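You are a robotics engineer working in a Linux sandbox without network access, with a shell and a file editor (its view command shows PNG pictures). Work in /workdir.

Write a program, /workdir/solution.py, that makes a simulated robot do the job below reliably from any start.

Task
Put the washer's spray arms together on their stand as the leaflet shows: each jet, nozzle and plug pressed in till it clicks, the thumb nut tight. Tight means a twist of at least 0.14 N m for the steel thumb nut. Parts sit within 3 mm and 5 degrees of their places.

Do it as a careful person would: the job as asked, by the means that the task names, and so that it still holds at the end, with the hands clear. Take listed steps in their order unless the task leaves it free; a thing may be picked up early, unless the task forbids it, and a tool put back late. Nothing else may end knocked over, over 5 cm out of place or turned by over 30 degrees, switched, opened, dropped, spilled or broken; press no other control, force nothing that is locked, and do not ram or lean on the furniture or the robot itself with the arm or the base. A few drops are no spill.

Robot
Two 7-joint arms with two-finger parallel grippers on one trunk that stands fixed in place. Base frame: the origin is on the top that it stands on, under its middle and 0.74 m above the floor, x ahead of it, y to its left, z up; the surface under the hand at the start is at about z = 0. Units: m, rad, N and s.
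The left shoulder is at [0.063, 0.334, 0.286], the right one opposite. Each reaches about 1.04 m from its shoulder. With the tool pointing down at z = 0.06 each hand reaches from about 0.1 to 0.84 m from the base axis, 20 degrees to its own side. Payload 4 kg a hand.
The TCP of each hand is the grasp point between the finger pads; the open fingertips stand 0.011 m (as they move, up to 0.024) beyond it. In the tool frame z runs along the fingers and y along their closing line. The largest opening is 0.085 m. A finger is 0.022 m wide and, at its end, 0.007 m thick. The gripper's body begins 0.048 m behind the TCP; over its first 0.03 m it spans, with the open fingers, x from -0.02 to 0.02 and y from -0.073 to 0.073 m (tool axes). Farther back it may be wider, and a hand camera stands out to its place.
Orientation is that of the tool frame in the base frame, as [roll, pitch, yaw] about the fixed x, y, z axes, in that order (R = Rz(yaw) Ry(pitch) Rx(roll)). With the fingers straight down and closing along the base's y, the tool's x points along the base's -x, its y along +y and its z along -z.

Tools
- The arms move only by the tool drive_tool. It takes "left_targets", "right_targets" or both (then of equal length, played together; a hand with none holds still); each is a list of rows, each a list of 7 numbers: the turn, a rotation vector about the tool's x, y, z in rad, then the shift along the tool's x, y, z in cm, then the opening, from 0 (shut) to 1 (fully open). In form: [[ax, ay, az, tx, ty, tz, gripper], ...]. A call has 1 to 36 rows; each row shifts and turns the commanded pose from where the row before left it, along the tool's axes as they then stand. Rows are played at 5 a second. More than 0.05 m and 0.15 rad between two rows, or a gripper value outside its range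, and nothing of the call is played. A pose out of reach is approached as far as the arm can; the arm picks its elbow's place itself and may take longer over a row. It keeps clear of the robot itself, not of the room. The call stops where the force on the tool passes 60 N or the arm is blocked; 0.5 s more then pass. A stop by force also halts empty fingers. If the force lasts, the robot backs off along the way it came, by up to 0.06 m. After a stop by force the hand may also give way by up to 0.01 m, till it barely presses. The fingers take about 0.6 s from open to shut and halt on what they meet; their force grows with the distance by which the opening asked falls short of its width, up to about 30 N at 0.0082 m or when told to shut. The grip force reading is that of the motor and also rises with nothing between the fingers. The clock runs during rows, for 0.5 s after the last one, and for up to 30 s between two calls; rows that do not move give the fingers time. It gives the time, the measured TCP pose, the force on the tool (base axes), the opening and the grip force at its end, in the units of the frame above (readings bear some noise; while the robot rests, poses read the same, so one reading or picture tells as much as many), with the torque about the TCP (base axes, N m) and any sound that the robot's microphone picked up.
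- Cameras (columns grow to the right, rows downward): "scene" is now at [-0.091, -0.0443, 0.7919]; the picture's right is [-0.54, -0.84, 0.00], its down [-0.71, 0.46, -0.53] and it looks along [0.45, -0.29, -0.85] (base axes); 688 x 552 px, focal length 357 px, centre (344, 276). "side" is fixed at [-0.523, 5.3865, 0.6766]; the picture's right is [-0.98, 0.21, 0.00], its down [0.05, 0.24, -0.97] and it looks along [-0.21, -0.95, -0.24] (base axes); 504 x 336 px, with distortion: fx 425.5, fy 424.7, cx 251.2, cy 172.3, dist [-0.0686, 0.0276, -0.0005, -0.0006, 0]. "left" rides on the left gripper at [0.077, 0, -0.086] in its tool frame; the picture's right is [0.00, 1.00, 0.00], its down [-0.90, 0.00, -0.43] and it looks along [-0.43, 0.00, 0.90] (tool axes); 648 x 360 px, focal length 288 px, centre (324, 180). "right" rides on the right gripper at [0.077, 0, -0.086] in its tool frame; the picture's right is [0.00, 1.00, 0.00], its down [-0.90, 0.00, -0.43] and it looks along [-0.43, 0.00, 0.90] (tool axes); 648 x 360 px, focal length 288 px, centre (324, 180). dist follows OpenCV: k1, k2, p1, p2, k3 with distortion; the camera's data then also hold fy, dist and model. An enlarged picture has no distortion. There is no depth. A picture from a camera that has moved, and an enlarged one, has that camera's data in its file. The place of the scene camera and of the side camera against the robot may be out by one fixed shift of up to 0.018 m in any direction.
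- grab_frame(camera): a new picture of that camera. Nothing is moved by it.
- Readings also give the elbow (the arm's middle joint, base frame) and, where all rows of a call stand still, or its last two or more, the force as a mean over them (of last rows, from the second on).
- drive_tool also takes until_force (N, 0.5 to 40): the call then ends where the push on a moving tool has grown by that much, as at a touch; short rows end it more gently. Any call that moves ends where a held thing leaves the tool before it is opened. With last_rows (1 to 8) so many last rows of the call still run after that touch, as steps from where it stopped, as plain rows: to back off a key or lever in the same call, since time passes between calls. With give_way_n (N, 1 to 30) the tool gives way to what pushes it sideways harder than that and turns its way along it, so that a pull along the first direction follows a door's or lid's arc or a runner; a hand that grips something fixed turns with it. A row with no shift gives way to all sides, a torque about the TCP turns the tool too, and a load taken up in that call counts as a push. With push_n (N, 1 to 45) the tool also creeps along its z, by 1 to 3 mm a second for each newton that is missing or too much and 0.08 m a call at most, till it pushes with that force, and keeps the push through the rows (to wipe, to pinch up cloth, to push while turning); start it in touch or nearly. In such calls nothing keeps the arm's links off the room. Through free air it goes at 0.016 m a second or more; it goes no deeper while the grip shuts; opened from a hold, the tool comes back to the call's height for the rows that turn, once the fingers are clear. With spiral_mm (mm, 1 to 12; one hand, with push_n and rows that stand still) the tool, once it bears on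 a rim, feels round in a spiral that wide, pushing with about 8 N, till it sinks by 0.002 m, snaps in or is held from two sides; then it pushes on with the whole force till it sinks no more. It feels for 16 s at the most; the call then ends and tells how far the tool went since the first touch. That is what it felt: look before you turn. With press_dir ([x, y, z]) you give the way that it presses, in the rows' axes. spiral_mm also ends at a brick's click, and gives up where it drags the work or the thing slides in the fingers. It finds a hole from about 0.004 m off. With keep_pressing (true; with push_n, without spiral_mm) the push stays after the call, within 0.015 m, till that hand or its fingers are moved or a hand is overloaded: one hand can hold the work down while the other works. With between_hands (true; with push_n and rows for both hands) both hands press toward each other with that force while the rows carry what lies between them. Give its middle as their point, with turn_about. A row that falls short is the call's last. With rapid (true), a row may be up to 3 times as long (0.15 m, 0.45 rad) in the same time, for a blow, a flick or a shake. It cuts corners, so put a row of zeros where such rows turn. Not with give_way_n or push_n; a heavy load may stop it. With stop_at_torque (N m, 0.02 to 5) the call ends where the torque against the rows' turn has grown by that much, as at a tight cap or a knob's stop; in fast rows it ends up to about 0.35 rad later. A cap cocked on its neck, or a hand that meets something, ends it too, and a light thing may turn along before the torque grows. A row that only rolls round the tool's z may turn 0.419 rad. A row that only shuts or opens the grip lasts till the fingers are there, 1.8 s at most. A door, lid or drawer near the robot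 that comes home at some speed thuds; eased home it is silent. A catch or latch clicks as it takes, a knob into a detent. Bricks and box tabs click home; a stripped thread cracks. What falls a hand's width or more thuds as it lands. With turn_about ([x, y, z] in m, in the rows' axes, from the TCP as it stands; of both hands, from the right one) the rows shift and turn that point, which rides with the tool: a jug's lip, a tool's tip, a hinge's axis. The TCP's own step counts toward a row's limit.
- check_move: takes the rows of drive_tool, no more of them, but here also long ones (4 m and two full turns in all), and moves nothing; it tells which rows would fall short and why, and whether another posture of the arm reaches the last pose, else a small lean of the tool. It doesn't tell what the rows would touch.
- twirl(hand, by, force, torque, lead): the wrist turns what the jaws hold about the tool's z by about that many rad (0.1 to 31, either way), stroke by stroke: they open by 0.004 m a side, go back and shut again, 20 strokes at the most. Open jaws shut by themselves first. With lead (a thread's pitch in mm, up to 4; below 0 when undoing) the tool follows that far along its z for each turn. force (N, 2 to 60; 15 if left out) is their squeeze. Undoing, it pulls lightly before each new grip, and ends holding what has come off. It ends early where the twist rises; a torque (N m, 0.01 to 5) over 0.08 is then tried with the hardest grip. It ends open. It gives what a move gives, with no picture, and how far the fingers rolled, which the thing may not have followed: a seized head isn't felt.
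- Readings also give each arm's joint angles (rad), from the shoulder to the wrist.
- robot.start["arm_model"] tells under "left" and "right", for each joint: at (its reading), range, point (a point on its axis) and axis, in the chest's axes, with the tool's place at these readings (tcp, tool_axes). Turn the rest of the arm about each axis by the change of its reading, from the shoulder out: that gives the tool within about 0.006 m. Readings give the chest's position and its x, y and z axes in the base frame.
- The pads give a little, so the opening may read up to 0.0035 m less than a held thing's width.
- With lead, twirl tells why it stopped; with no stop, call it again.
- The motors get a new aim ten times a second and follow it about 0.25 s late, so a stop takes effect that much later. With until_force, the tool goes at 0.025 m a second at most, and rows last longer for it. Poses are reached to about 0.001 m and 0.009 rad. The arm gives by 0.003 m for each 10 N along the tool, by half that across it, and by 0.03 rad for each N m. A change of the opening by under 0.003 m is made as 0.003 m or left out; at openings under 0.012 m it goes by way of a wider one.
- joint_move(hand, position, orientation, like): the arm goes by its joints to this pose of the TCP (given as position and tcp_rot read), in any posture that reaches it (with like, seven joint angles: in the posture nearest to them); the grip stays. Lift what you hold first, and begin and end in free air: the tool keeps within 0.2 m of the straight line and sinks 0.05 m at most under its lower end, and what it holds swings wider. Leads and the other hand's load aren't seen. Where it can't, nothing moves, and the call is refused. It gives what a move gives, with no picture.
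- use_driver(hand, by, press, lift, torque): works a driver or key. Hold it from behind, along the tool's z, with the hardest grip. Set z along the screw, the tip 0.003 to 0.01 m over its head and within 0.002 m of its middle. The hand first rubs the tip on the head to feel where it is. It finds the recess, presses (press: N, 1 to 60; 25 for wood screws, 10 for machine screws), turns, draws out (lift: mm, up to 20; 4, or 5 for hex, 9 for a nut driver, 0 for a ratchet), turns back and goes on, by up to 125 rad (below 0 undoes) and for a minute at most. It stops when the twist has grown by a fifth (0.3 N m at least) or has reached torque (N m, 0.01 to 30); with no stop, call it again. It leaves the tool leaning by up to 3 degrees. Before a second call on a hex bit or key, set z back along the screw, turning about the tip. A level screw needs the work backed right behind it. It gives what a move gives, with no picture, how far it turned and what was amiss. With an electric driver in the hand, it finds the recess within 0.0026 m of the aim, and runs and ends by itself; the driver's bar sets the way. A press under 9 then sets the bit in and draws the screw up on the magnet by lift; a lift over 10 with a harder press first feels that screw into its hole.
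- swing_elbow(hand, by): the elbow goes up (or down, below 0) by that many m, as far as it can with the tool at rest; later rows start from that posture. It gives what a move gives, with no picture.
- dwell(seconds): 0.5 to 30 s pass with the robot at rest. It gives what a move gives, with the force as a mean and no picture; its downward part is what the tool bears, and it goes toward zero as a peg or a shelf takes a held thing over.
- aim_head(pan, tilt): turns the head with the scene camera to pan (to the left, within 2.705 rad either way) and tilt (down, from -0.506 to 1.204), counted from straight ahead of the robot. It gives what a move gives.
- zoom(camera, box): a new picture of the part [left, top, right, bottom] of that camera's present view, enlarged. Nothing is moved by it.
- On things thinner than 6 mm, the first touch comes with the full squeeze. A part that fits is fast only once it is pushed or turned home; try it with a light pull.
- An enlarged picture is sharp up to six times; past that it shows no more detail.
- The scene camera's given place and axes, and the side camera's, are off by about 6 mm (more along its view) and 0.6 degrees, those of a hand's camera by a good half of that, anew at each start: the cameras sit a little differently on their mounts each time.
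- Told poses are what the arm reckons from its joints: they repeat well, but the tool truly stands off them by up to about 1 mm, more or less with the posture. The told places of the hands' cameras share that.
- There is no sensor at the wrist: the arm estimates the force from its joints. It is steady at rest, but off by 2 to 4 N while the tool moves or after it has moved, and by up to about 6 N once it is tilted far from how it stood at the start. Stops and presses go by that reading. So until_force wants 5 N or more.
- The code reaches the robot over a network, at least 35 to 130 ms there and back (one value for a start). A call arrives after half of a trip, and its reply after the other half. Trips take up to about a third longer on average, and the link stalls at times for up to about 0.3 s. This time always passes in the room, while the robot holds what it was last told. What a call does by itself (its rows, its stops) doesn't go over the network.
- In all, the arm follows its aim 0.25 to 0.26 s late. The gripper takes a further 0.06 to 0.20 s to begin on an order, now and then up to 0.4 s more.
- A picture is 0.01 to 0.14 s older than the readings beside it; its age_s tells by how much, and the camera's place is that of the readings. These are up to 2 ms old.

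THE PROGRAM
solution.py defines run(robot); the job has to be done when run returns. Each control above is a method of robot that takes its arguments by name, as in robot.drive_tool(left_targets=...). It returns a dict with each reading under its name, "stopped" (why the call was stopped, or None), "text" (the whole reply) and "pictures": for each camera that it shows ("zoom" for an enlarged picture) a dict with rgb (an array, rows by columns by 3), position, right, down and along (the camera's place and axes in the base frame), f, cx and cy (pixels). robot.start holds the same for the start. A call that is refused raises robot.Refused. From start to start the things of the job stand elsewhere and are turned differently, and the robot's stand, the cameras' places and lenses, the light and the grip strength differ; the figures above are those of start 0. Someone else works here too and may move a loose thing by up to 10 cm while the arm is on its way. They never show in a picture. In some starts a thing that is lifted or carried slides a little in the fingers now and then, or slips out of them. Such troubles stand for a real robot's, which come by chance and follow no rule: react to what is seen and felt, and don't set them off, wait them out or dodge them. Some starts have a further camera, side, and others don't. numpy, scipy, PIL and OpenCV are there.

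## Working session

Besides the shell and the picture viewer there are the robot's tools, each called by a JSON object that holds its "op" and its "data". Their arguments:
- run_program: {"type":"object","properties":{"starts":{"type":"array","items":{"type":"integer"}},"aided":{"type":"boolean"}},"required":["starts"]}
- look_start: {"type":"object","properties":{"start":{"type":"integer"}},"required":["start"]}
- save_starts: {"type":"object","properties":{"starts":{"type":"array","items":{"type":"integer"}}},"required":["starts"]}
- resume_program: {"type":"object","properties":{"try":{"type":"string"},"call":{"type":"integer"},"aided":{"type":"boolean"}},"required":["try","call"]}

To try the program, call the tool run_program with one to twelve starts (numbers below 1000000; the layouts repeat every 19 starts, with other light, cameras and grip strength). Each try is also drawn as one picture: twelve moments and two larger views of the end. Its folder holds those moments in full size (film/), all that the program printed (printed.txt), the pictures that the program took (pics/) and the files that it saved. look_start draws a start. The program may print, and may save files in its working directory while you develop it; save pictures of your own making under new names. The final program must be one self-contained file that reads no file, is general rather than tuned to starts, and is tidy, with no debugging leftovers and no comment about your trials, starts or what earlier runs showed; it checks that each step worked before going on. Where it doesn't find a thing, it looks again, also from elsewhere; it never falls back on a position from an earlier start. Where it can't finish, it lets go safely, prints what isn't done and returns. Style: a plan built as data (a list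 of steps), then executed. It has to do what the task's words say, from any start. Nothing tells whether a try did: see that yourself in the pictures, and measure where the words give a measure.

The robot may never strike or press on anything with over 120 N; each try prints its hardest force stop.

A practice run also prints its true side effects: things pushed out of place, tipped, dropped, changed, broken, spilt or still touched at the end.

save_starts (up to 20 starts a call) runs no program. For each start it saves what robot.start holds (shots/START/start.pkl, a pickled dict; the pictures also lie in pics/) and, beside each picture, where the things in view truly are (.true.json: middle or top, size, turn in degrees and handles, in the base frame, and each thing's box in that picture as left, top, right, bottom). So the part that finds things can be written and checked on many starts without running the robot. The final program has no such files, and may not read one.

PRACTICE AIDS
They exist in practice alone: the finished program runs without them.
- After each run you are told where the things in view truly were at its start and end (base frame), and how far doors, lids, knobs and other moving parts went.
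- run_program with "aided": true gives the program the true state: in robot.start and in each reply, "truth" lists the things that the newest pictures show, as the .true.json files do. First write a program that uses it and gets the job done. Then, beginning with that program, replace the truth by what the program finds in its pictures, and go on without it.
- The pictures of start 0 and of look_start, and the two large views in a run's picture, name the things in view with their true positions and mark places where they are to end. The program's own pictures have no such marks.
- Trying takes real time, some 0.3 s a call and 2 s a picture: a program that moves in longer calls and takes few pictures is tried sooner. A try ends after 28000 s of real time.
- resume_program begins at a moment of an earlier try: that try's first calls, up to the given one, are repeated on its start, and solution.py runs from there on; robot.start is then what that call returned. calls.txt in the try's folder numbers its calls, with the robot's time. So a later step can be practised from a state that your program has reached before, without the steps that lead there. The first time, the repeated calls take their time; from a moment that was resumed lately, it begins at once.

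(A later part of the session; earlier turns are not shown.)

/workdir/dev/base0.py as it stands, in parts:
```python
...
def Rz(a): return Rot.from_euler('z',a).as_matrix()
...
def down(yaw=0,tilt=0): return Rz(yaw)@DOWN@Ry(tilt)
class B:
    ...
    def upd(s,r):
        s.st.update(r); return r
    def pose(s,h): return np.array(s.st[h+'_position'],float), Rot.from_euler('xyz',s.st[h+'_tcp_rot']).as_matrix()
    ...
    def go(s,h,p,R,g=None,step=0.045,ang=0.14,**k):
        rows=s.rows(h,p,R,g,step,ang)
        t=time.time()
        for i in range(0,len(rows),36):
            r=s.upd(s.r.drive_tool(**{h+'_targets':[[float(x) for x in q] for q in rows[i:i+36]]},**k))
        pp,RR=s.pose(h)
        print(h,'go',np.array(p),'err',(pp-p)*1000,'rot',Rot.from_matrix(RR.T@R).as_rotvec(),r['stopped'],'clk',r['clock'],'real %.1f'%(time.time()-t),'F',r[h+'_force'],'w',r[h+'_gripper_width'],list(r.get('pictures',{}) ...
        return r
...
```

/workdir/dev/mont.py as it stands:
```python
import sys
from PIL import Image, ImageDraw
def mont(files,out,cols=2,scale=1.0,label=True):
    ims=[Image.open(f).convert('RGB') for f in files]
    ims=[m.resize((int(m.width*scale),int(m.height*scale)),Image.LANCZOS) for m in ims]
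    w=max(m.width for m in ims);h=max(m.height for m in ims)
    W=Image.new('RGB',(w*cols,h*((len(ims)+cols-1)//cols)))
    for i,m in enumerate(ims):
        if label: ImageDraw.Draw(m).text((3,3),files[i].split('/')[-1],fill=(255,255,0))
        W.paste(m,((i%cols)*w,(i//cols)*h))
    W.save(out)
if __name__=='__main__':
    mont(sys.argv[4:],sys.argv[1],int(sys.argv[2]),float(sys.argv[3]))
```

```bash
cd /workdir/runs/005_start0; python3 ../../dev/mont.py ../../pics/m.png 3 1 ring.png plug.png blue.png orange.png wash0.png wash1.png wash2.png wash3.png sp0.png sp1.png sad0.png sad1.png bush.png nut.png rinse0.png rinse1.png
```

```text
(no output)
```

View /workdir/pics/m.png

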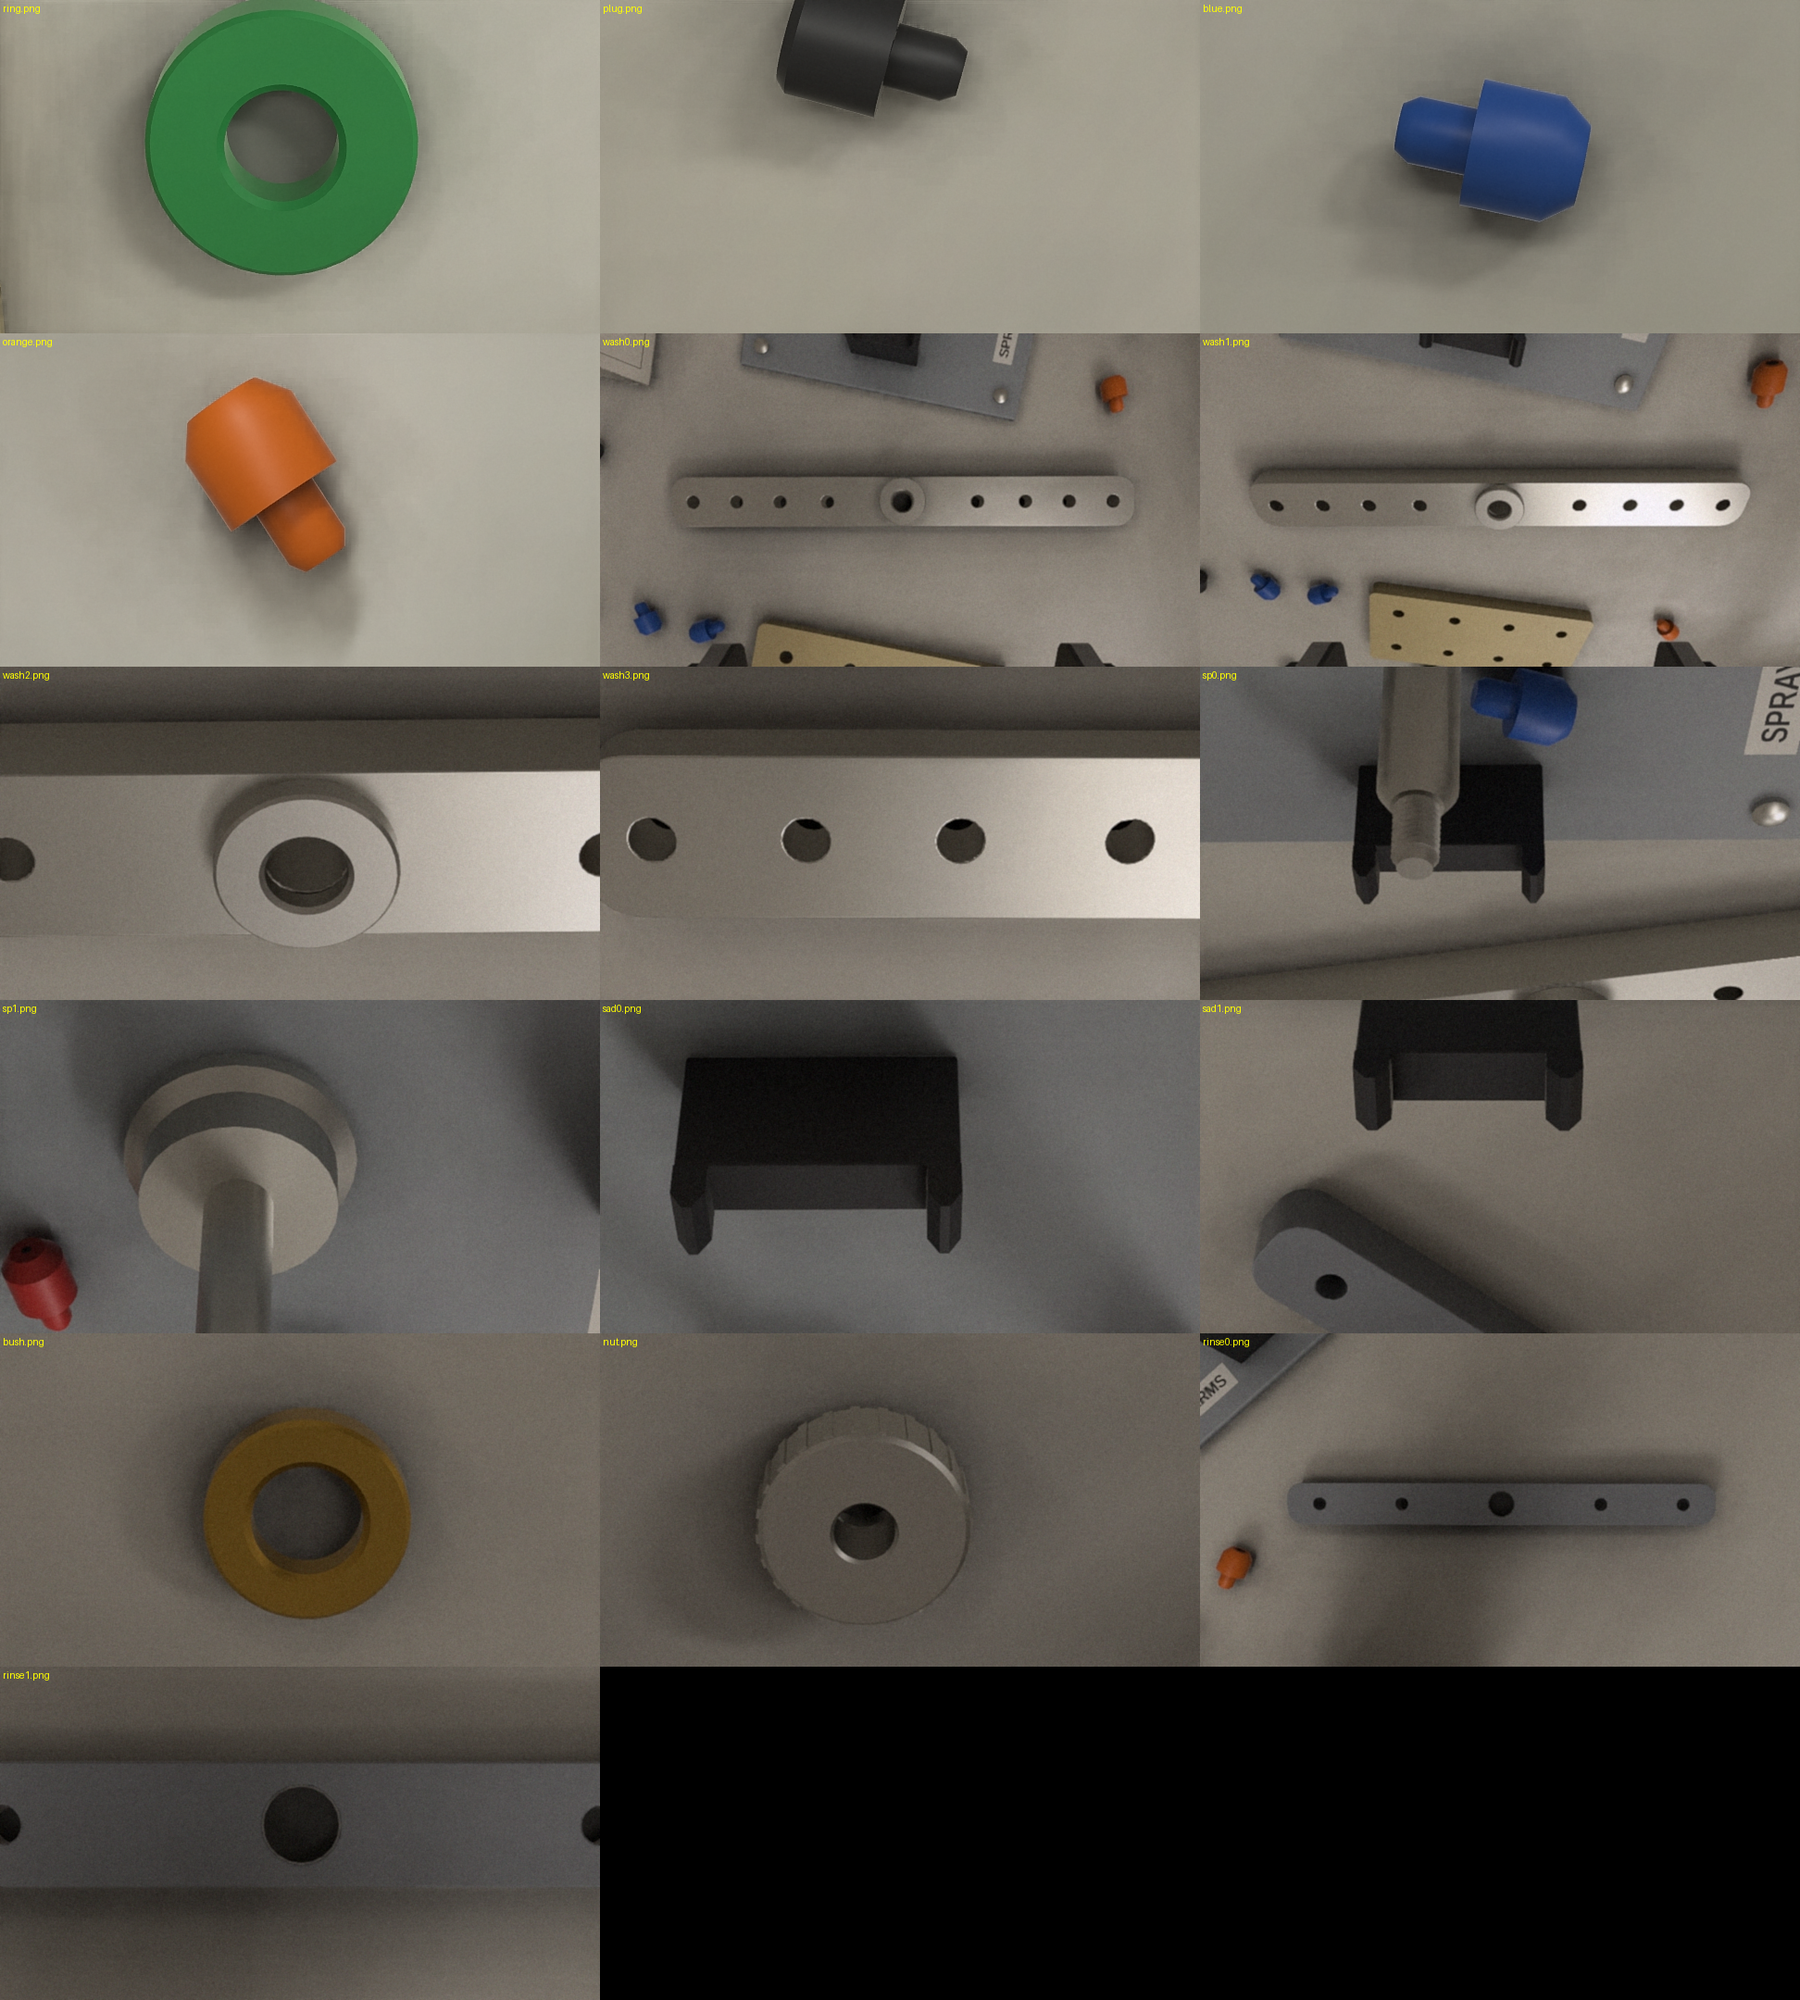

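```bash
mkdir -p /workdir/src && cd /workdir && cat > dev/meas.py <<'E'
import pickle,numpy as np,cv2
from scipy.optimize import least_squares
from scipy.spatial.transform import Rotation as Rot
from scipy import ndimage as ni
np.set_printoptions(precision=3,suppress=True,linewidth=150)
def load(n): return pickle.load(open('runs/'+n+'.pkl','rb'))[0]
def proj(p,X):
    d=np.asarray(X,float)-p['position']; z=d@p['along']
    return np.stack([p['cx']+p['f']*(d@p['right'])/z,p['cy']+p['f']*(d@p['down'])/z],-1)
def onplane(p,uv,z):
    uv=np.asarray(uv,float)
    d=p['along']+p['right']*((uv[...,:1]-p['cx'])/p['f'])+p['down']*((uv[...,1:]-p['cy'])/p['f'])
    return p['position']+d*((z-p['position'][2])/d[...,2:])
ph=np.linspace(0,2*np.pi,96,endpoint=False)
def sdf(poly,pts):
    h=cv2.convexHull(poly.astype(np.float32),returnPoints=False)[:,0]; h=poly[h]
    e=np.roll(h,-1,0)-h; n=np.stack([e[:,1],-e[:,0]],1); n/=np.linalg.norm(n,axis=1)[:,None]+1e-12
    return ((pts[:,None]-h)*n).sum(-1).max(1)
def jet(name,chan,R,L,c0,yaw):
    p=load(name); im=p['rgb'].astype(float); f=chan(im); f=ni.gaussian_filter(f,0.8)
    m=f>(np.median(f)+0.45*(np.percentile(f,98)-np.median(f)))
    lab,n=ni.label(m); m=ni.binary_fill_holes(lab==1+np.argmax(np.bincount(lab.ravel())[1:]))
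    c=max(cv2.findContours(cv2.resize(m.astype(np.uint8),None,fx=4,fy=4,interpolation=0),0,1)[0],key=len)[:,0]/4+0.125
    c=c[c[:,1]>2][::4]
    ctr=onplane(p,c.mean(0),c0)
    def res(x):
        C=np.array(x[:3])/1000; a=np.array([np.cos(x[3]),np.sin(x[3]),0]); b=np.cross([0,0,1],a)
        circ=lambda r,s:C+(s*a+r*(np.outer(np.cos(ph),b)+np.outer(np.sin(ph),[0,0,1])))/1000
        ls,rs,rt,lc,hc,rh=x[4:]
        body=np.vstack([circ(R,0),circ(R,L-ls-hc),circ(rh,L-ls)]); stem=np.vstack([circ(rs,1),circ(rs,-ls+lc),circ(rt,-ls)])
        return np.minimum(sdf(proj(p,body),c),sdf(proj(p,stem),c))
    best=min((least_squares(res,[*(ctr*1000),y,10,R*.53,R*.35,2,3,R*.6],loss='soft_l1',diff_step=1e-5) for y in np.arange(0,6.28,1.57)),key=lambda r:r.cost)
    print(name,best.x[:3],np.degrees(best.x[3]),'stem len,r,tip r,tip ch,head ch,head r',best.x[4:],'rms',np.sqrt(np.mean(best.fun**2)))
if __name__=='__main__':
    blue=lambda i:(i[...,2]-i[...,0])/(i.sum(2)+20); red=lambda i:(i[...,0]-i[...,2])/(i.sum(2)+20)
    jet('005_start0/blue',blue,8.5,25,.0085,0)
    jet('003_start0/a2',blue,8.5,25,.0145,0)
    jet('005_start0/orange',red,8.5,25,.0085,0)
    jet('003_start0/a3',red,7,23,.013,0)
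    jet('005_start0/plug',lambda i:-i.sum(2),9,24,.009,0)
    # holes
    for n,z,L in(('005_start0/wash0',.02,.34),('005_start0/wash1',.02,.34),('005_start0/wash3',.02,.34),('005_start0/rinse0',.016,.25),('005_start0/rinse1',.016,.25)):
        p=load(n); g=ni.gaussian_filter(p['rgb'].astype(float).sum(2),0.7); bg=ni.grey_closing(g,size=95 if n[-1]=='1' and 'rinse' in n else 71 if n[-1]=='3' else 33)
        lab,k=ni.label(g<0.68*bg); out=[]
        for i in range(1,k+1):
            c=max(cv2.findContours((lab==i).astype(np.uint8),0,1)[0],key=len)[:,0]+.5
            if len(c)<20: continue
            w=onplane(p,c,z)[:,:2]*1000; (cx,cy),(a,b),_=cv2.fitEllipse(w.astype(np.float32))
            px=np.linalg.norm(onplane(p,c[0],z)-onplane(p,c[0]+[1,0],z))*1000
            if b<1.25*a and 5<a<18: out.append((cx,cy,(a+b)/2+px*.9))
        out=np.array(sorted(out)); print(n); print(np.c_[out,np.linalg.norm(out[:,:2]-out[0,:2],axis=1)].T)
E
python3 dev/meas.py; head -5 runs/005_start0/calls.txt | cut -c1-300
```

```text
005_start0/blue [506.487  18.999  10.96 ] 78.2630655974861 stem len,r,tip r,tip ch,head ch,head r [9.869 4.387 3.349 1.821 4.258 5.42 ] rms 0.8501568148359763
003_start0/a2 [ 359.5   -380.445   13.738] 161.7239869063787 stem len,r,tip r,tip ch,head ch,head r [ 9.821 -4.443  3.25   1.891  4.299  5.425] rms 0.6055221650513359
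005_start0/orange [ 155.95  -124.584   11.451] 144.3430422518285 stem len,r,tip r,tip ch,head ch,head r [9.991 4.378 3.27  1.822 4.131 5.514] rms 0.7555861447152478
003_start0/a3 [ 422.071 -412.654    8.439] 281.74733600323634 stem len,r,tip r,tip ch,head ch,head r [8.989 3.43  2.443 1.971 3.909 4.045] rms 0.5834966001352575
005_start0/plug [ 570.228 -101.92    19.004] 257.8500623721301 stem len,r,tip r,tip ch,head ch,head r [10.706  9.441  3.052 19.74   3.338  6.279] rms 2.0710258079441495
005_start0/wash0
[[ 189.322  220.548  251.876  285.999  339.387  392.636  402.523  426.857  440.747  458.047  459.947  489.081]
 [-268.056 -261.704 -255.188 -248.    -237.046 -225.828 -105.146 -218.904  -97.274 -212.507 -328.146 -206.067]
 [   9.551    9.703    9.837    9.724   16.395    8.927   10.23     9.186   20.6      9.166    9.379    9.318]
 [   0.      31.866   63.864   98.735  153.235  207.653  268.317  242.567  303.942  274.407  277.216  306.102]]
005_start0/wash1
[[ 189.15   220.5    251.928  255.551  286.203  304.574  304.804  339.249  353.915  354.052  393.465  403.028  403.175  427.743  458.863  490.007]
 [-269.928 -263.501 -256.996 -109.399 -249.946  -60.002 -109.601 -234.818  -60.14  -109.403 -227.955  -60.521 -109.599 -220.919 -214.548 -208.157]
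 [   9.681    9.893    9.743    9.792    9.654    9.77    10.075   17.05     9.947    9.92     9.415   10.034   10.103    9.211    9.224    9.312]
 [   0.      32.002   64.097  173.72    99.089  239.566  197.688  154.151  266.756  230.132  208.582  299.324  267.417  243.575  275.34   307.133]]
005_start0/wash3
[[ 394.288  428.417  459.591  490.77 ]
 [-227.551 -220.546 -214.12  -207.786]
 [  10.081   10.007    9.847    9.737]
 [   0.      34.84    66.669   98.486]]
005_start0/rinse0
[[  61.832   92.045  128.739  165.138  195.395  199.902]
 [-580.092 -542.624 -497.397 -452.226 -414.862 -357.682]
 [   7.623    7.72    15.012    7.499    7.68    18.677]
 [   0.      48.132  106.373  164.384  212.462  261.781]]
005_start0/rinse1
[[ 128.844]
 [-497.389]
 [  14.587]
 [   0.   ]]
1 2.1 s drive_tool
2 2.2 s zoom
3 4.9 s drive_tool
4 5.1 s zoom
5 7.4 s drive_tool
```

```bash
cd /workdir; cat > dev/noise.py <<'E'
import pickle,glob,numpy as np
from scipy.spatial.transform import Rotation as Rot
np.set_printoptions(precision=2,suppress=True,linewidth=170)
st0=pickle.load(open('shots/0/start.pkl','rb'))
def fk(m,q):
    R=np.eye(3);t=np.zeros(3)
    for a,p,at,x in zip(m['axis'],m['point'],m['at'],q):
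        a=np.array(a)/np.linalg.norm(a);p=np.array(p);Ri=Rot.from_rotvec(a*(x-at)).as_matrix()
        t=t+R@(p-Ri@p);R=R@Ri
    return t+R@m['tcp']+[0,0,0.2859],R@np.array(m['tool_axes']).T
for n in 'ring plug blue orange wash0 wash1 wash2 wash3 sp0 sp1 sad0 sad1 bush nut rinse0 rinse1'.split():
    p,st=pickle.load(open(f'runs/005_start0/{n}.pkl','rb')); h='left' if n in('ring','plug','blue','orange') else 'right'
    R=Rot.from_euler('xyz',st[h+'_tcp_rot']).as_matrix(); C=np.array([p['right'],p['down'],p['along']]).T
    t,Rf=fk(st0['arm_model'][h],st[h+'_joint angles'])
    Rm=np.array([[0,1,0],[-.903,0,-.43],[-.43,0,.903]]).T
    print(n.ljust(7),1000*R.T@(p['position']-st[h+'_position']),1000*Rot.from_matrix(Rm.T@R.T@C).as_rotvec(),'fk',1000*(t-st[h+'_position']),1000*Rot.from_matrix(R.T@Rf).as_rotvec(),np.array(st[h+'_joint angles']))
E
python3 dev/noise.py
cat dev/base0.py > solution.py; cat >> solution.py <<'E'
def run(robot):
    b=B(robot); h='right'
    def show(tag,r):
        b.upd(r); print(tag,r['clock'],np.array(r[h+'_position'])*1000,r[h+'_tcp_rot'],r[h+'_force'],r[h+'_joint angles'],r['stopped'],r[h+'_gripper_width'])
    def cam():
        p=robot.zoom(camera=h,box=[216,160,432,280])['pictures']['zoom']; C=np.array([p['right'],p['down'],p['along']]).T
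        Rm=np.array([[0,1,0],[-.903,0,-.43],[-.43,0,.903]]).T; R=C@Rm.T
        print('   cam tcp',1000*(p['position']-R@[.077,0,-.086]),Rot.from_matrix(R).as_euler('xyz'))
    D=lambda rows,**k: robot.drive_tool(right_targets=rows,**k)
    show('start',robot.start); cam()
    show('zero',D([[0,0,0,0,0,0,1]])); cam()
    show('mv',D([[0,0,0,0,4,0,1]]*3)); cam(); cam()
    show('dwell',robot.dwell(seconds=0.5)); cam()
    show('dwell',robot.dwell(seconds=0.5)); cam()
    show('zero',D([[0,0,0,0,0,0,1]])); cam()
    show('mv',D([[0,0,0,0,-4,0,1]]*3))
    show('mv',D([[0,0,0,0,4,0,1]]*3))
    show('mv',D([[0,0,0,0,-4,0,1]]*3))
    show('zero',D([[0,0,0,0,0,0,1]])); cam()
    for i in range(5):
        show('0.3mm',D([[0,0,0,0,.03,0,1]]))
    cam()
    t=time.time()
    for i in range(5): robot.check_move(right_targets=[[0,0,0,0,10,10,1],[0,.7,0,0,0,0,1],[0,0,-2,0,0,0,1]])
    print('check',time.time()-t); show('zero',D([[0,0,0,0,0,0,1]]))
    q=list(b.st['right_joint angles']); q[6]+=4.5
    p,R=b.pose(h); R2=R@Rz(-4.5)
    t=time.time()
    r=robot.joint_move(hand=h,position=list(p),orientation=list(Rot.from_matrix(R2).as_euler('xyz')),like=q); show('jm',r); print(time.time()-t, r['text'][-300:])
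    r=robot.joint_move(hand=h,position=[0.3,-0.1,0.3],orientation=list(Rot.from_matrix(down(2.,0.7)).as_euler('xyz'))); show('jm',r)
    show('se',robot.swing_elbow(hand=h,by=0.1))
    show('se',robot.swing_elbow(hand=h,by=-0.05))
    b.go(h,[0.22,-0.1,0.06],down(np.pi)); show('',b.st)
    for g,tilt in ((0.25,0),(0.25,-0.87),(0.25,0.5),(0,0),(0.5,0)):
        b.go(h,[0.22,0.0,0.035],down(np.pi/2,tilt),g=g); 
        R=b.pose(h)[1]; d=R.T@[0,0,-0.4]
        show(f'touch {g} {tilt}',D([[0,0,0,*d,g]]*8,until_force=6)); show('dw',robot.dwell(seconds=0.5))
        b.go(h,[0.22,0.0,0.04],R)
    show('rapid',D([[0,0,0,0,0,-10,1],[0,0,0,0,0,-10,1]],rapid=True))
E
```

```text
ring    [ 77.     1.07 -86.2 ] [ 1.61 -0.08 -0.34] fk [0.28 0.32 0.3 ] [ 0.48 -0.5  -1.78] [ 0.67  0.55 -0.18  1.74  0.12  0.86  2.24]
plug    [ 77.07   0.62 -86.09] [1.86 1.12 0.36] fk [ 0.01  0.08 -0.57] [-0.06  0.99 -0.03] [ 0.6   1.36 -0.18  0.05  0.04  1.93  2.49]
blue    [ 76.94   0.44 -86.23] [1.87 1.56 1.42] fk [0.18 0.14 0.41] [ 0.03 -0.19  0.38] [ 0.41  1.05 -0.2   0.78  0.01  1.58  2.61]
orange  [ 77.73  -0.19 -85.83] [ 0.53 -2.32  0.04] fk [0.96 0.26 0.62] [-2.13 -0.35 -0.18] [ 1.13  0.93 -0.44  1.12  0.28  1.46  2.81]
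wash0   [ 77.38  -1.1  -84.74] [-2.41  1.14  1.32] fk [0.14 0.27 0.1 ] [ 1.28 -0.59 -1.74] [ 0.72  0.23 -0.09  1.94  0.33  1.2  -2.34]
wash1   [ 77.39  -1.17 -85.38] [-0.32  1.41  1.4 ] fk [-0.2  -0.01 -0.2 ] [-0.15 -0.08  0.52] [-0.44  0.2  -0.25  2.07 -0.27  1.02 -1.02]
wash2   [ 77.87  -1.16 -85.64] [-1.12  1.39  1.2 ] fk [-0.05  0.37 -0.2 ] [-0.99  0.31 -1.39] [-0.43  0.2  -0.25  2.07 -0.27  1.01 -1.03]
wash3   [ 77.38  -0.94 -85.04] [-1.14  1.84  1.3 ] fk [-0.07  0.51  0.41] [-0.06 -0.13  0.78] [ 0.04  0.42 -0.23  1.92 -0.    0.81 -1.61]
sp0     [ 77.3   -1.48 -85.27] [-1.59 -0.75  1.73] fk [0.33 0.49 0.06] [ 1.42 -1.02  1.14] [-0.97  0.52 -0.14  1.64 -0.32  1.46 -0.63]
sp1     [ 77.22  -1.47 -85.31] [0.52 1.49 0.86] fk [ 0.02 -0.55 -0.32] [0.43 1.13 0.87] [-0.93  0.47 -0.1   1.63 -0.23  1.35 -0.65]
sad0    [ 77.11  -1.27 -85.65] [0.61 0.57 0.37] fk [-0.04  0.3  -0.18] [ 0.49 -1.05 -0.2 ] [-1.05  0.72 -0.09  1.31 -0.21  1.54 -0.55]
sad1    [ 78.3   -0.28 -85.88] [-2.67  0.24 -1.89] fk [-0.56  0.18 -0.27] [ 0.99 -2.48 -1.57] [-0.71  0.29 -0.49  1.76  0.2   1.42  0.16]
bush    [ 75.67  -0.42 -84.7 ] [ 2.49  1.62 -1.05] fk [-0.73 -0.73  0.25] [1.44 1.03 0.78] [-0.92  0.96  0.22  0.91 -0.19  1.29 -1.55]
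nut     [ 75.39  -0.32 -85.4 ] [ 2.1   0.4  -0.84] fk [-0.46 -0.41  0.83] [0.92 0.69 0.18] [-0.75  1.33  0.33  0.04 -0.33  1.77 -2.31]
rinse0  [ 77.59  -0.79 -84.61] [-4.58  0.69  0.08] fk [-0.11  0.13 -0.04] [-0.11  0.04 -0.4 ] [-0.68 -0.72  0.49  2.51  0.23  1.01  0.34]
rinse1  [ 77.59  -0.72 -85.38] [-1.5   0.92 -0.31] fk [ 0.05 -0.01  0.16] [ 0.02 -0.04  0.33] [-0.68 -0.7   0.48  2.51  0.22  1.01  0.33]
```

{"op": "run_program", "data": {"starts": [0]}}

```text
start 0: the program ran to its end; ended at 84 s after 55 calls; force stops 0; side effects: none; picture: runs/006_start0/film.png
truly, at the start (base frame, m): bearing ring middle [0.367, 0.009, 0.005], turned -168.0 degrees; wide wash arm middle [0.34, -0.239, 0.012], turned 12.0 degrees; spacer sleeve middle [0.504, -0.488, 0.011], turned 62.0 degrees; narrow rinse arm middle [0.13, -0.498, 0.008], turned 141.0 degrees; brass bush middle [0.397, -0.88, 0.004], turned -20.0 degrees; steel thumb nut middle [0.605, -0.815, 0.008], turned 159.0 degrees; red rinse nozzle middle [0.3, -0.622, 0.007], turned -102.0 degrees; red rinse nozzle middle [0.419, -0.417, 0.013], turned 101.0 degrees; red rinse nozzle middle [0.364, -0.627, 0.007], turned -66.0 degrees; red rinse nozzle middle [0.202, -0.824, 0.007], turned 100.0 degrees; blue wash jet middle [0.469, -0.112, 0.009], turned -151.0 degrees; blue wash jet middle [0.355, -0.381, 0.015], turned -18.0 degrees; blue wash jet middle [0.511, 0.023, 0.009], turned -102.0 degrees; blue wash jet middle [0.517, -0.112, 0.009], turned -55.0 degrees; orange wash jet middle [0.158, -0.127, 0.009], turned -36.0 degrees; orange wash jet middle [0.202, -0.346, 0.009], turned 114.0 degrees
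truly, at the end (base frame, m): bearing ring middle [0.367, 0.009, 0.005], turned -168.0 degrees; wide wash arm middle [0.34, -0.239, 0.012], turned 12.0 degrees; spacer sleeve middle [0.504, -0.488, 0.011], turned 62.0 degrees; narrow rinse arm middle [0.13, -0.498, 0.008], turned 141.0 degrees; red rinse nozzle middle [0.419, -0.417, 0.013], turned 101.0 degrees; blue wash jet middle [0.469, -0.112, 0.009], turned -151.0 degrees; blue wash jet middle [0.355, -0.381, 0.015], turned -18.0 degrees; blue wash jet middle [0.511, 0.023, 0.009], turned -102.0 degrees; blue wash jet middle [0.517, -0.112, 0.009], turned -55.0 degrees; orange wash jet middle [0.158, -0.127, 0.009], turned -36.0 degrees; orange wash jet middle [0.202, -0.346, 0.009], turned 114.0 degrees; black end plug middle [0.575, -0.102, 0.009], turned 74.0 degrees; black end plug middle [0.583, -0.233, 0.009], turned -23.0 degrees; jet board middle [0.329, -0.08, 0.007], turned -90.0 degrees; scrap tray middle [0.274, 0.305, 0.013], turned -90.0 degrees
0216
dw 65.0 [220.9  -0.   26.4] [-3.142, 0.522, -1.574] [-1.0, 0.1, 0.9] [-1.82, -0.846, -2.321, 2.531, -1.984, 1.044, -0.379] None 0.0216
right go [0.22 0.   0.04] err [0.1 0.3 0.2] rot [ 0.0005 -0.002   0.0009] None clk 65.8 real 0.6 F [-1.6, -0.9, 0.5] w 0.0216 []
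right go [0.22  0.    0.035] err [-0.1 -0.3  0.2] rot [-0.005   0.002  -0.0011] None clk 68.8 real 2.3 F [-0.9, 1.1, -1.3] w 0.0216 []
touch 0.25 0.5 70.2 [219.9  -0.6  26.6] [-3.14, -0.498, -1.571] [-0.8, 1.0, 2.2] [-1.412, -1.086, -2.206, 1.635, -0.548, 1.241, -2.211] stopped in row 4 (right hand): the force on the tool changed by as much as was asked; the commanded pose now lies on the row's line, as far along as the tool got 0.0216
dw 71.4 [219.8  -0.5  26.6] [-3.14, -0.498, -1.571] [-0.8, 0.8, 1.5] [-1.412, -1.086, -2.206, 1.637, -0.548, 1.241, -2.211] None 0.0216
right go [0.22 0.   0.04] err [-0.3  0.4 -0.4] rot [ 0.004  0.002 -0.   ] None clk 72.2 real 0.5 F [-1.4, 0.8, 0.5] w 0.0216 []
right go [0.22  0.    0.035] err [ 0.   0.2 -0.1] rot [ 0.0016 -0.003   0.0018] None clk 73.7 real 1.1 F [-1.0, -0.7, 0.1] w 0.0 []
touch 0 0 75.2 [220.2  -0.5  24. ] [3.142, -0.005, -1.571] [-1.8, -0.7, 0.9] [-1.545, -0.766, -2.365, 2.103, -0.915, 0.656, -1.749] stopped in row 5 (right hand): the force on the tool changed by as much as was asked; the commanded pose now lies on the row's line, as far along as the tool got 0.0
dw 76.4 [220.1  -0.3  24. ] [3.142, -0.003, -1.571] [-1.8, 0.0, 0.3] [-1.545, -0.766, -2.365, 2.103, -0.915, 0.656, -1.751] None 0.0
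right go [0.22 0.   0.04] err [-0.3  0.3  0.2] rot [-0.002 -0.    -0.   ] None clk 77.4 real 0.6 F [-0.9, -0.6, -0.7] w 0.0 []
right go [0.22  0.    0.035] err [ 0.2  0.3 -0.5] rot [-0.0004 -0.005  -0.0002] None clk 78.7 real 0.6 F [-0.3, -0.2, 1.2] w 0.0429 []
touch 0.5 0 80.4 [221.  -1.  22.] [3.142, -0.005, -1.571] [-2.3, -2.0, 2.4] [-1.541, -0.777, -2.354, 2.107, -0.934, 0.661, -1.731] stopped in row 5 (right hand): the force on the tool changed by as much as was asked; the commanded pose now lies on the row's line, as far along as the tool got 0.0429
dw 81.5 [220.1  -0.6  22. ] [3.142, -0.003, -1.571] [-2.3, -2.0, 1.2] [-1.538, -0.777, -2.354, 2.105, -0.934, 0.661, -1.733] None 0.0429
right go [0.22 0.   0.04] err [ 0.1 -0.4 -0.1] rot [ 0.     0.002 -0.   ] None clk 82.4 real 0.5 F [-1.4, 0.0, 0.3] w 0.0429 []
rapid 84.1 [220.5   0.5 240. ] [3.14, -0.002, -1.571] [-0.1, -1.0, 0.6] [-1.218, -0.414, -1.96, 1.819, -0.41, 1.192, -2.183] None 0.0847
```

```bash
cd /workdir; cut -c1-230 runs/006_start0/printed.txt
```

```text
start 0.0 [ 384.4 -535.4  316.7] [-3.141, 0.0, 3.141] [0.0, 0.0, 0.0] [-0.077, 0.199, 0.607, 1.635, -0.115, 1.344, -2.44] None 0.0851
   cam tcp [ 385.7449 -535.8231  316.0142] [-3.1415 -0.0009 -3.1406]
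zero 0.9 [ 384.2 -535.6  316.7] [-3.141, 0.0, 3.141] [0.0, 0.1, -0.3] [-0.077, 0.199, 0.607, 1.635, -0.115, 1.344, -2.44] None 0.0851
   cam tcp [ 385.6339 -535.7964  316.0109] [ 3.1413 -0.0009 -3.1406]
mv 2.5 [ 384.  -415.1  316.9] [-3.14, 0.002, 3.141] [-1.5, -0.3, 0.6] [0.178, 0.066, 0.475, 1.766, -0.03, 1.316, -2.84] None 0.0851
   cam tcp [ 385.2495 -415.374   316.0396] [-3.1413 -0.0007 -3.1408]
   cam tcp [ 385.2417 -415.5427  316.0252] [ 3.1414 -0.0008 -3.141 ]
dwell 3.9 [ 384.  -415.3  316.8] [-3.141, 0.0, 3.141] [-1.5, -0.4, 0.6] [0.178, 0.066, 0.475, 1.765, -0.031, 1.316, -2.836] None 0.0851
   cam tcp [ 385.315  -415.4062  315.9933] [ 3.1411 -0.0012 -3.1408]
dwell 5.2 [ 384.  -415.3  316.8] [-3.141, 0.0, 3.141] [-1.7, -0.4, 0.6] [0.178, 0.066, 0.475, 1.765, -0.031, 1.316, -2.836] None 0.0851
   cam tcp [ 385.315  -415.4062  315.9933] [ 3.1412 -0.0012 -3.1408]
zero 6.3 [ 384.  -415.3  316.8] [-3.141, 0.0, 3.141] [-1.7, -0.3, 0.6] [0.178, 0.066, 0.475, 1.765, -0.031, 1.316, -2.836] None 0.0851
   cam tcp [ 385.315  -415.4062  315.9933] [ 3.1411 -0.0012 -3.1408]
mv 8.4 [ 384.8 -534.8  317.2] [-3.141, 0.0, 3.141] [-2.0, -0.4, -1.1] [-0.072, 0.199, 0.611, 1.634, -0.117, 1.346, -2.442] None 0.0851
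mv 10.3 [ 384.6 -415.9  317. ] [-3.141, 0.0, 3.141] [0.1, -1.3, 0.8] [0.18, 0.068, 0.48, 1.763, -0.033, 1.318, -2.834] None 0.0851
mv 12.3 [ 384.3 -534.9  317.3] [-3.141, 0.002, -3.14] [-1.3, -0.7, 1.1] [-0.07, 0.197, 0.614, 1.635, -0.117, 1.346, -2.44] None 0.0851
zero 13.9 [ 384.  -535.8  317. ] [-3.141, 0.0, 3.141] [-1.0, 0.0, 0.9] [-0.072, 0.199, 0.614, 1.635, -0.117, 1.344, -2.438] None 0.0851
   cam tcp [ 385.5339 -535.9511  316.1109] [ 3.141  -0.0009 -3.1416]
0.3mm 14.9 [ 384.  -535.7  317. ] [-3.141, 0.0, 3.141] [-1.0, 0.0, 1.0] [-0.072, 0.199, 0.614, 1.635, -0.117, 1.344, -2.438] None 0.0851
0.3mm 15.7 [ 384.6 -534.7  316.9] [-3.141, 0.0, -3.14] [-1.3, 0.0, 0.2] [-0.07, 0.199, 0.614, 1.635, -0.117, 1.344, -2.442] None 0.0851
0.3mm 16.6 [ 384.  -534.5  316.9] [-3.141, 0.0, -3.14] [-0.9, -0.7, -0.4] [-0.068, 0.197, 0.614, 1.637, -0.117, 1.344, -2.442] None 0.0851
0.3mm 17.4 [ 384.1 -534.7  316.8] [-3.141, 0.0, 3.141] [-1.0, -0.8, -0.3] [-0.068, 0.197, 0.614, 1.637, -0.117, 1.344, -2.442] None 0.0851
0.3mm 18.2 [ 384.  -534.7  316.8] [-3.141, 0.0, 3.141] [-1.0, -0.9, -0.3] [-0.068, 0.197, 0.614, 1.637, -0.117, 1.344, -2.442] None 0.0851
   cam tcp [ 385.515  -534.6173  315.8933] [ 3.1413 -0.0012 -3.1408]
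check 1.017439842224121
zero 19.8 [ 384.  -534.7  316.8] [-3.141, 0.0, 3.141] [-1.0, -0.7, -0.2] [-0.068, 0.197, 0.614, 1.637, -0.117, 1.344, -2.442] None 0.0851
jm 33.5 [ 384.  -534.4  316.9] [3.142, 0.004, 1.353] [-1.0, 0.2, -0.6] [-0.12, 0.192, 0.545, 1.637, -0.099, 1.34, 2.032] None 0.0851
7.661651611328125 0.09]
right_gripper_width: 0.0851
right_finger_force: 0.1
right_joint angles: [-0.12, 0.192, 0.545, 1.637, -0.099, 1.34, 2.032]
right_elbow: [0.142, -0.346, 0.6981]
chest position: [-0.0, -0.0001, 0.2859]
chest axes: [[1.0, 0.0, 0.0], [0.0, 1.0, 0.0], [0.0, 0.0, 1.0]]
head pan, tilt: [-0.571, 1.007]
jm 46.0 [ 300.4 -100.   300.3] [3.14, -0.7, -1.14] [0.5, -1.5, 1.2] [-1.361, -0.541, -2.171, 1.62, 0.201, 1.491, -2.002] None 0.0851
se 47.9 [ 300.4 -100.1  300.5] [3.14, -0.7, -1.14] [-0.8, 0.3, 1.2] [-1.688, -0.414, -2.705, 1.63, 0.396, 1.553, -2.248] None 0.0851
se 50.3 [300.  -99.9 300. ] [3.14, -0.7, -1.14] [-2.4, -0.3, 1.4] [-1.257, -0.641, -1.937, 1.618, 0.079, 1.475, -1.852] None 0.0851
right go [ 0.22 -0.1   0.06] err [0.4 0.6 0.2] rot [ 0.0016 -0.002  -0.    ] None clk 53.1 real 1.8 F [-1.0, -0.4, -0.3] w 0.0851 []
 53.1 [220.4 -99.4  60.2] [3.14, -0.002, 0.0] [-1.0, -0.4, -0.3] [-1.997, -0.454, -2.798, 2.365, -0.408, 0.375, -0.45] None 0.0851
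right go [0.22  0.    0.035] err [ 0.  -0.6 -0.4] rot [ 0.0006 -0.004  -0.0072] None clk 56.1 real 2.7 F [-1.0, 1.1, -0.7] w 0.0216 []
touch 0.25 0 57.6 [219.6  -0.1  24.3] [-3.142, -0.002, -1.575] [-0.7, -1.2, 2.2] [-1.559, -0.757, -2.388, 2.107, -0.901, 0.641, -1.766] stopped in row 5 (right hand): the force on the tool changed by as much as was asked; the comm
dw 58.8 [219.6   0.1  24.3] [-3.142, -0.002, -1.575] [-0.6, -0.8, 1.6] [-1.559, -0.757, -2.388, 2.107, -0.901, 0.641, -1.766] None 0.0216
right go [0.22 0.   0.04] err [-0.5 -0.7 -0.2] rot [-0.0002  0.002   0.003 ] None clk 59.6 real 0.8 F [-1.0, 0.3, -1.1] w 0.0216 []
right go [0.22  0.    0.035] err [ 0.9 -0.3  2.2] rot [-0.0036 -0.348  -0.0022] None clk 62.2 real 2.2 F [-1.6, -1.0, 1.0] w 0.0216 []
touch 0.25 -0.87 63.8 [220.9   0.1  26.4] [-3.142, 0.522, -1.574] [-0.9, -0.3, 1.2] [-1.82, -0.846, -2.321, 2.531, -1.984, 1.044, -0.379] stopped in row 5 (right hand): the force on the tool changed by as much as was asked; the co
dw 65.0 [220.9  -0.   26.4] [-3.142, 0.522, -1.574] [-1.0, 0.1, 0.9] [-1.82, -0.846, -2.321, 2.531, -1.984, 1.044, -0.379] None 0.0216
right go [0.22 0.   0.04] err [0.1 0.3 0.2] rot [ 0.0005 -0.002   0.0009] None clk 65.8 real 0.6 F [-1.6, -0.9, 0.5] w 0.0216 []
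right go [0.22  0.    0.035] err [-0.1 -0.3  0.2] rot [-0.005   0.002  -0.0011] None clk 68.8 real 2.3 F [-0.9, 1.1, -1.3] w 0.0216 []
touch 0.25 0.5 70.2 [219.9  -0.6  26.6] [-3.14, -0.498, -1.571] [-0.8, 1.0, 2.2] [-1.412, -1.086, -2.206, 1.635, -0.548, 1.241, -2.211] stopped in row 4 (right hand): the force on the tool changed by as much as was asked; the comm
dw 71.4 [219.8  -0.5  26.6] [-3.14, -0.498, -1.571] [-0.8, 0.8, 1.5] [-1.412, -1.086, -2.206, 1.637, -0.548, 1.241, -2.211] None 0.0216
right go [0.22 0.   0.04] err [-0.3  0.4 -0.4] rot [ 0.004  0.002 -0.   ] None clk 72.2 real 0.5 F [-1.4, 0.8, 0.5] w 0.0216 []
right go [0.22  0.    0.035] err [ 0.   0.2 -0.1] rot [ 0.0016 -0.003   0.0018] None clk 73.7 real 1.1 F [-1.0, -0.7, 0.1] w 0.0 []
touch 0 0 75.2 [220.2  -0.5  24. ] [3.142, -0.005, -1.571] [-1.8, -0.7, 0.9] [-1.545, -0.766, -2.365, 2.103, -0.915, 0.656, -1.749] stopped in row 5 (right hand): the force on the tool changed by as much as was asked; the commande
dw 76.4 [220.1  -0.3  24. ] [3.142, -0.003, -1.571] [-1.8, 0.0, 0.3] [-1.545, -0.766, -2.365, 2.103, -0.915, 0.656, -1.751] None 0.0
right go [0.22 0.   0.04] err [-0.3  0.3  0.2] rot [-0.002 -0.    -0.   ] None clk 77.4 real 0.6 F [-0.9, -0.6, -0.7] w 0.0 []
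right go [0.22  0.    0.035] err [ 0.2  0.3 -0.5] rot [-0.0004 -0.005  -0.0002] None clk 78.7 real 0.6 F [-0.3, -0.2, 1.2] w 0.0429 []
touch 0.5 0 80.4 [221.  -1.  22.] [3.142, -0.005, -1.571] [-2.3, -2.0, 2.4] [-1.541, -0.777, -2.354, 2.107, -0.934, 0.661, -1.731] stopped in row 5 (right hand): the force on the tool changed by as much as was asked; the commanded
dw 81.5 [220.1  -0.6  22. ] [3.142, -0.003, -1.571] [-2.3, -2.0, 1.2] [-1.538, -0.777, -2.354, 2.105, -0.934, 0.661, -1.733] None 0.0429
right go [0.22 0.   0.04] err [ 0.1 -0.4 -0.1] rot [ 0.     0.002 -0.   ] None clk 82.4 real 0.5 F [-1.4, 0.0, 0.3] w 0.0429 []
rapid 84.1 [220.5   0.5 240. ] [3.14, -0.002, -1.571] [-0.1, -1.0, 0.6] [-1.218, -0.414, -1.96, 1.819, -0.41, 1.192, -2.183] None 0.0847
```

```bash
cd /workdir; cat > src/10_geometry.py <<'E'
# ---------------------------------------------------------------- geometry

UP = np.array([0.0, 0.0, 1.0])
TOOL_DOWN = np.diag([-1.0, 1.0, -1.0])


def unit(v):
    v = np.asarray(v, float)
    return v / (np.linalg.norm(v, axis=-1, keepdims=True) + 1e-12)


def wrap(angle, period=2 * math.pi):
    return (angle + period / 2) % period - period / 2


def heading(angle):
    return np.array([math.cos(angle), math.sin(angle), 0.0])


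def turn(vector):
    """The rotation matrix of a rotation vector."""
    return cv2.Rodrigues(np.asarray(vector, float))[0]


def turn_of(matrix):
    """The rotation vector of a rotation matrix."""
    skew = np.array([matrix[2, 1] - matrix[1, 2], matrix[0, 2] - matrix[2, 0], matrix[1, 0] - matrix[0, 1]]) / 2
    sine, cosine = math.sqrt(skew @ skew), (matrix[0, 0] + matrix[1, 1] + matrix[2, 2] - 1) / 2
    if cosine < -0.99:
        return Rotation.from_matrix(matrix).as_rotvec()
    return skew * (math.atan2(sine, cosine) / sine) if sine > 1e-9 else skew


def about_z(angle):
    c, s = math.cos(angle), math.sin(angle)
    return np.array([[c, -s, 0.0], [s, c, 0.0], [0.0, 0.0, 1.0]])


def about_y(angle):
    c, s = math.cos(angle), math.sin(angle)
    return np.array([[c, 0.0, s], [0.0, 1.0, 0.0], [-s, 0.0, c]])


def tool_axes(yaw, lean=0.0):
    """Fingers down, the camera on the side `yaw`; a positive lean lifts the camera's side."""
    return about_z(yaw + math.pi) @ TOOL_DOWN @ about_y(lean)


class Pose:
    """A frame: its origin p and its axes, the columns of R."""

    def __init__(self, p=(0.0, 0.0, 0.0), R=None):
        self.p = np.array(p, float)
        self.R = np.eye(3) if R is None else R

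    def __mul__(self, other):
        return Pose(self.p + self.R @ other.p, self.R @ other.R)

    def inverse(self):
        return Pose(-self.R.T @ self.p, self.R.T)

    def out(self, points):
        """Points of this frame, in the parent frame."""
        return np.asarray(points, float) @ self.R.T + self.p

    def into(self, points):
        """Points of the parent frame, in this frame."""
        return (np.asarray(points, float) - self.p) @ self.R

    def shifted(self, shift):
        return Pose(self.p + shift, self.R)

    def raised(self, height):
        return self.shifted(height * UP)

    def at_height(self, z):
        return self.raised(z - self.p[2])

    @property
    def yaw(self):
        return math.atan2(self.R[1, 0], self.R[0, 0])


def flat_pose(x, y, yaw=0.0, z=0.0):
    return Pose((x, y, z), about_z(yaw))


def axis_pose(origin, axis):
    """A frame whose z runs along `axis`, and whose y is level."""
    z = unit(axis)
    y = unit(np.cross(UP, z)) if abs(z[2]) < 0.9999 else np.array([0.0, 1.0, 0.0])
    return Pose(origin, np.column_stack([np.cross(y, z), y, z]))
E
cat > src/00_head.py <<'E'
"""Put the washer's spray arms together on their stand, as the leaflet shows."""
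import itertools
import math
from collections import namedtuple

import cv2
import numpy as np
from scipy import ndimage
from scipy.spatial.transform import Rotation
E
cat > dev/iktest.py <<'E'
import pickle,time
exec(open('src/00_head.py').read()+open('src/10_geometry.py').read())
np.set_printoptions(precision=2,suppress=True,linewidth=170)
st0=pickle.load(open('shots/0/start.pkl','rb'))
class K:
    def __init__(s,m):
        s.ax=unit(m['axis']); s.pt=np.array(m['point'])+[0,0,.2859]; s.at=np.array(m['at']); s.tool=Pose(np.array(m['tcp'])+[0,0,.2859],np.array(m['tool_axes']).T); s.lim=np.array(m['range'])
    def fk(s,q):
        R=np.eye(3);t=np.zeros(3);A=[];P=[]
        for a,p,d in zip(s.ax,s.pt,q-s.at):
            A.append(R@a);P.append(t+R@p);Ri=turn(a*d);t=t+R@(p-Ri@p);R=R@Ri
        T=Pose(t,R)*s.tool;A=np.array(A)
        return T,np.vstack([np.cross(A,T.p-np.array(P)).T,A.T])
    def step(s,q,T,w):
        for it in range(20):
            C,J=s.fk(q);e=np.r_[T.p-C.p,turn_of(T.R@C.R.T)]
            if abs(e).max()<1e-4:break
            dq=w*(J.T@np.linalg.solve((J*w)@J.T+1e-4*np.eye(6),e)); q=np.clip(q+dq,s.lim[:,0],s.lim[:,1])
        return q
def P(st,h): return Pose(st[h+'_position'],Rotation.from_euler('xyz',st[h+'_tcp_rot']).as_matrix())
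for h,names in (('left','ring plug blue orange'),('right','wash0 wash1 wash3 sp0 sp1 sad0 sad1 bush nut')):
    k=K(st0['arm_model'][h]); prev=st0
    for n in names.split():
        st=pickle.load(open(f'runs/005_start0/{n}.pkl','rb'))[1]
        a,b=P(prev,h),P(st,h); w=turn_of(a.R.T@b.R); q=np.array(prev[h+'_joint angles'])
        for f in np.linspace(0,1,30)[1:]: q=k.step(q,Pose(a.p+f*(b.p-a.p),a.R@turn(w*f)),np.ones(7))
        print(n.ljust(7),np.array(st[h+'_joint angles']),'pred err',q-st[h+'_joint angles']); prev=st
E
python3 dev/iktest.py
```

```text
ring    [ 0.67  0.55 -0.18  1.74  0.12  0.86  2.24] pred err [ 0.01 -0.    0.01  0.   -0.01 -0.    0.01]
plug    [ 0.6   1.36 -0.18  0.05  0.04  1.93  2.49] pred err [-0.   -0.01  0.    0.02 -0.   -0.01 -0.  ]
blue    [ 0.41  1.05 -0.2   0.78  0.01  1.58  2.61] pred err [-0.01  0.   -0.02  0.    0.02 -0.   -0.01]
orange  [ 1.13  0.93 -0.44  1.12  0.28  1.46  2.81] pred err [ 0.   -0.    0.01  0.   -0.01 -0.    0.  ]
wash0   [ 0.72  0.23 -0.09  1.94  0.33  1.2  -2.34] pred err [ 0.01  0.    0.01  0.   -0.   -0.    0.  ]
wash1   [-0.44  0.2  -0.25  2.07 -0.27  1.02 -1.02] pred err [ 0.41 -0.01  0.48  0.01 -0.09  0.03  0.12]
wash3   [ 0.04  0.42 -0.23  1.92 -0.    0.81 -1.61] pred err [-0.  0. -0.  0.  0. -0. -0.]
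sp0     [-0.97  0.52 -0.14  1.64 -0.32  1.46 -0.63] pred err [ 0.  0.  0. -0.  0.  0.  0.]
sp1     [-0.93  0.47 -0.1   1.63 -0.23  1.35 -0.65] pred err [-0.   -0.   -0.01 -0.    0.    0.   -0.  ]
sad0    [-1.05  0.72 -0.09  1.31 -0.21  1.54 -0.55] pred err [ 0.01 -0.    0.02 -0.   -0.01  0.    0.01]
sad1    [-0.71  0.29 -0.49  1.76  0.2   1.42  0.16] pred err [-0.01  0.   -0.01 -0.    0.   -0.   -0.  ]
bush    [-0.92  0.96  0.22  0.91 -0.19  1.29 -1.55] pred err [-0.  0. -0. -0.  0.  0. -0.]
nut     [-0.75  1.33  0.33  0.04 -0.33  1.77 -2.31] pred err [ 0.   -0.01 -0.04  0.02  0.04 -0.02  0.  ]
```

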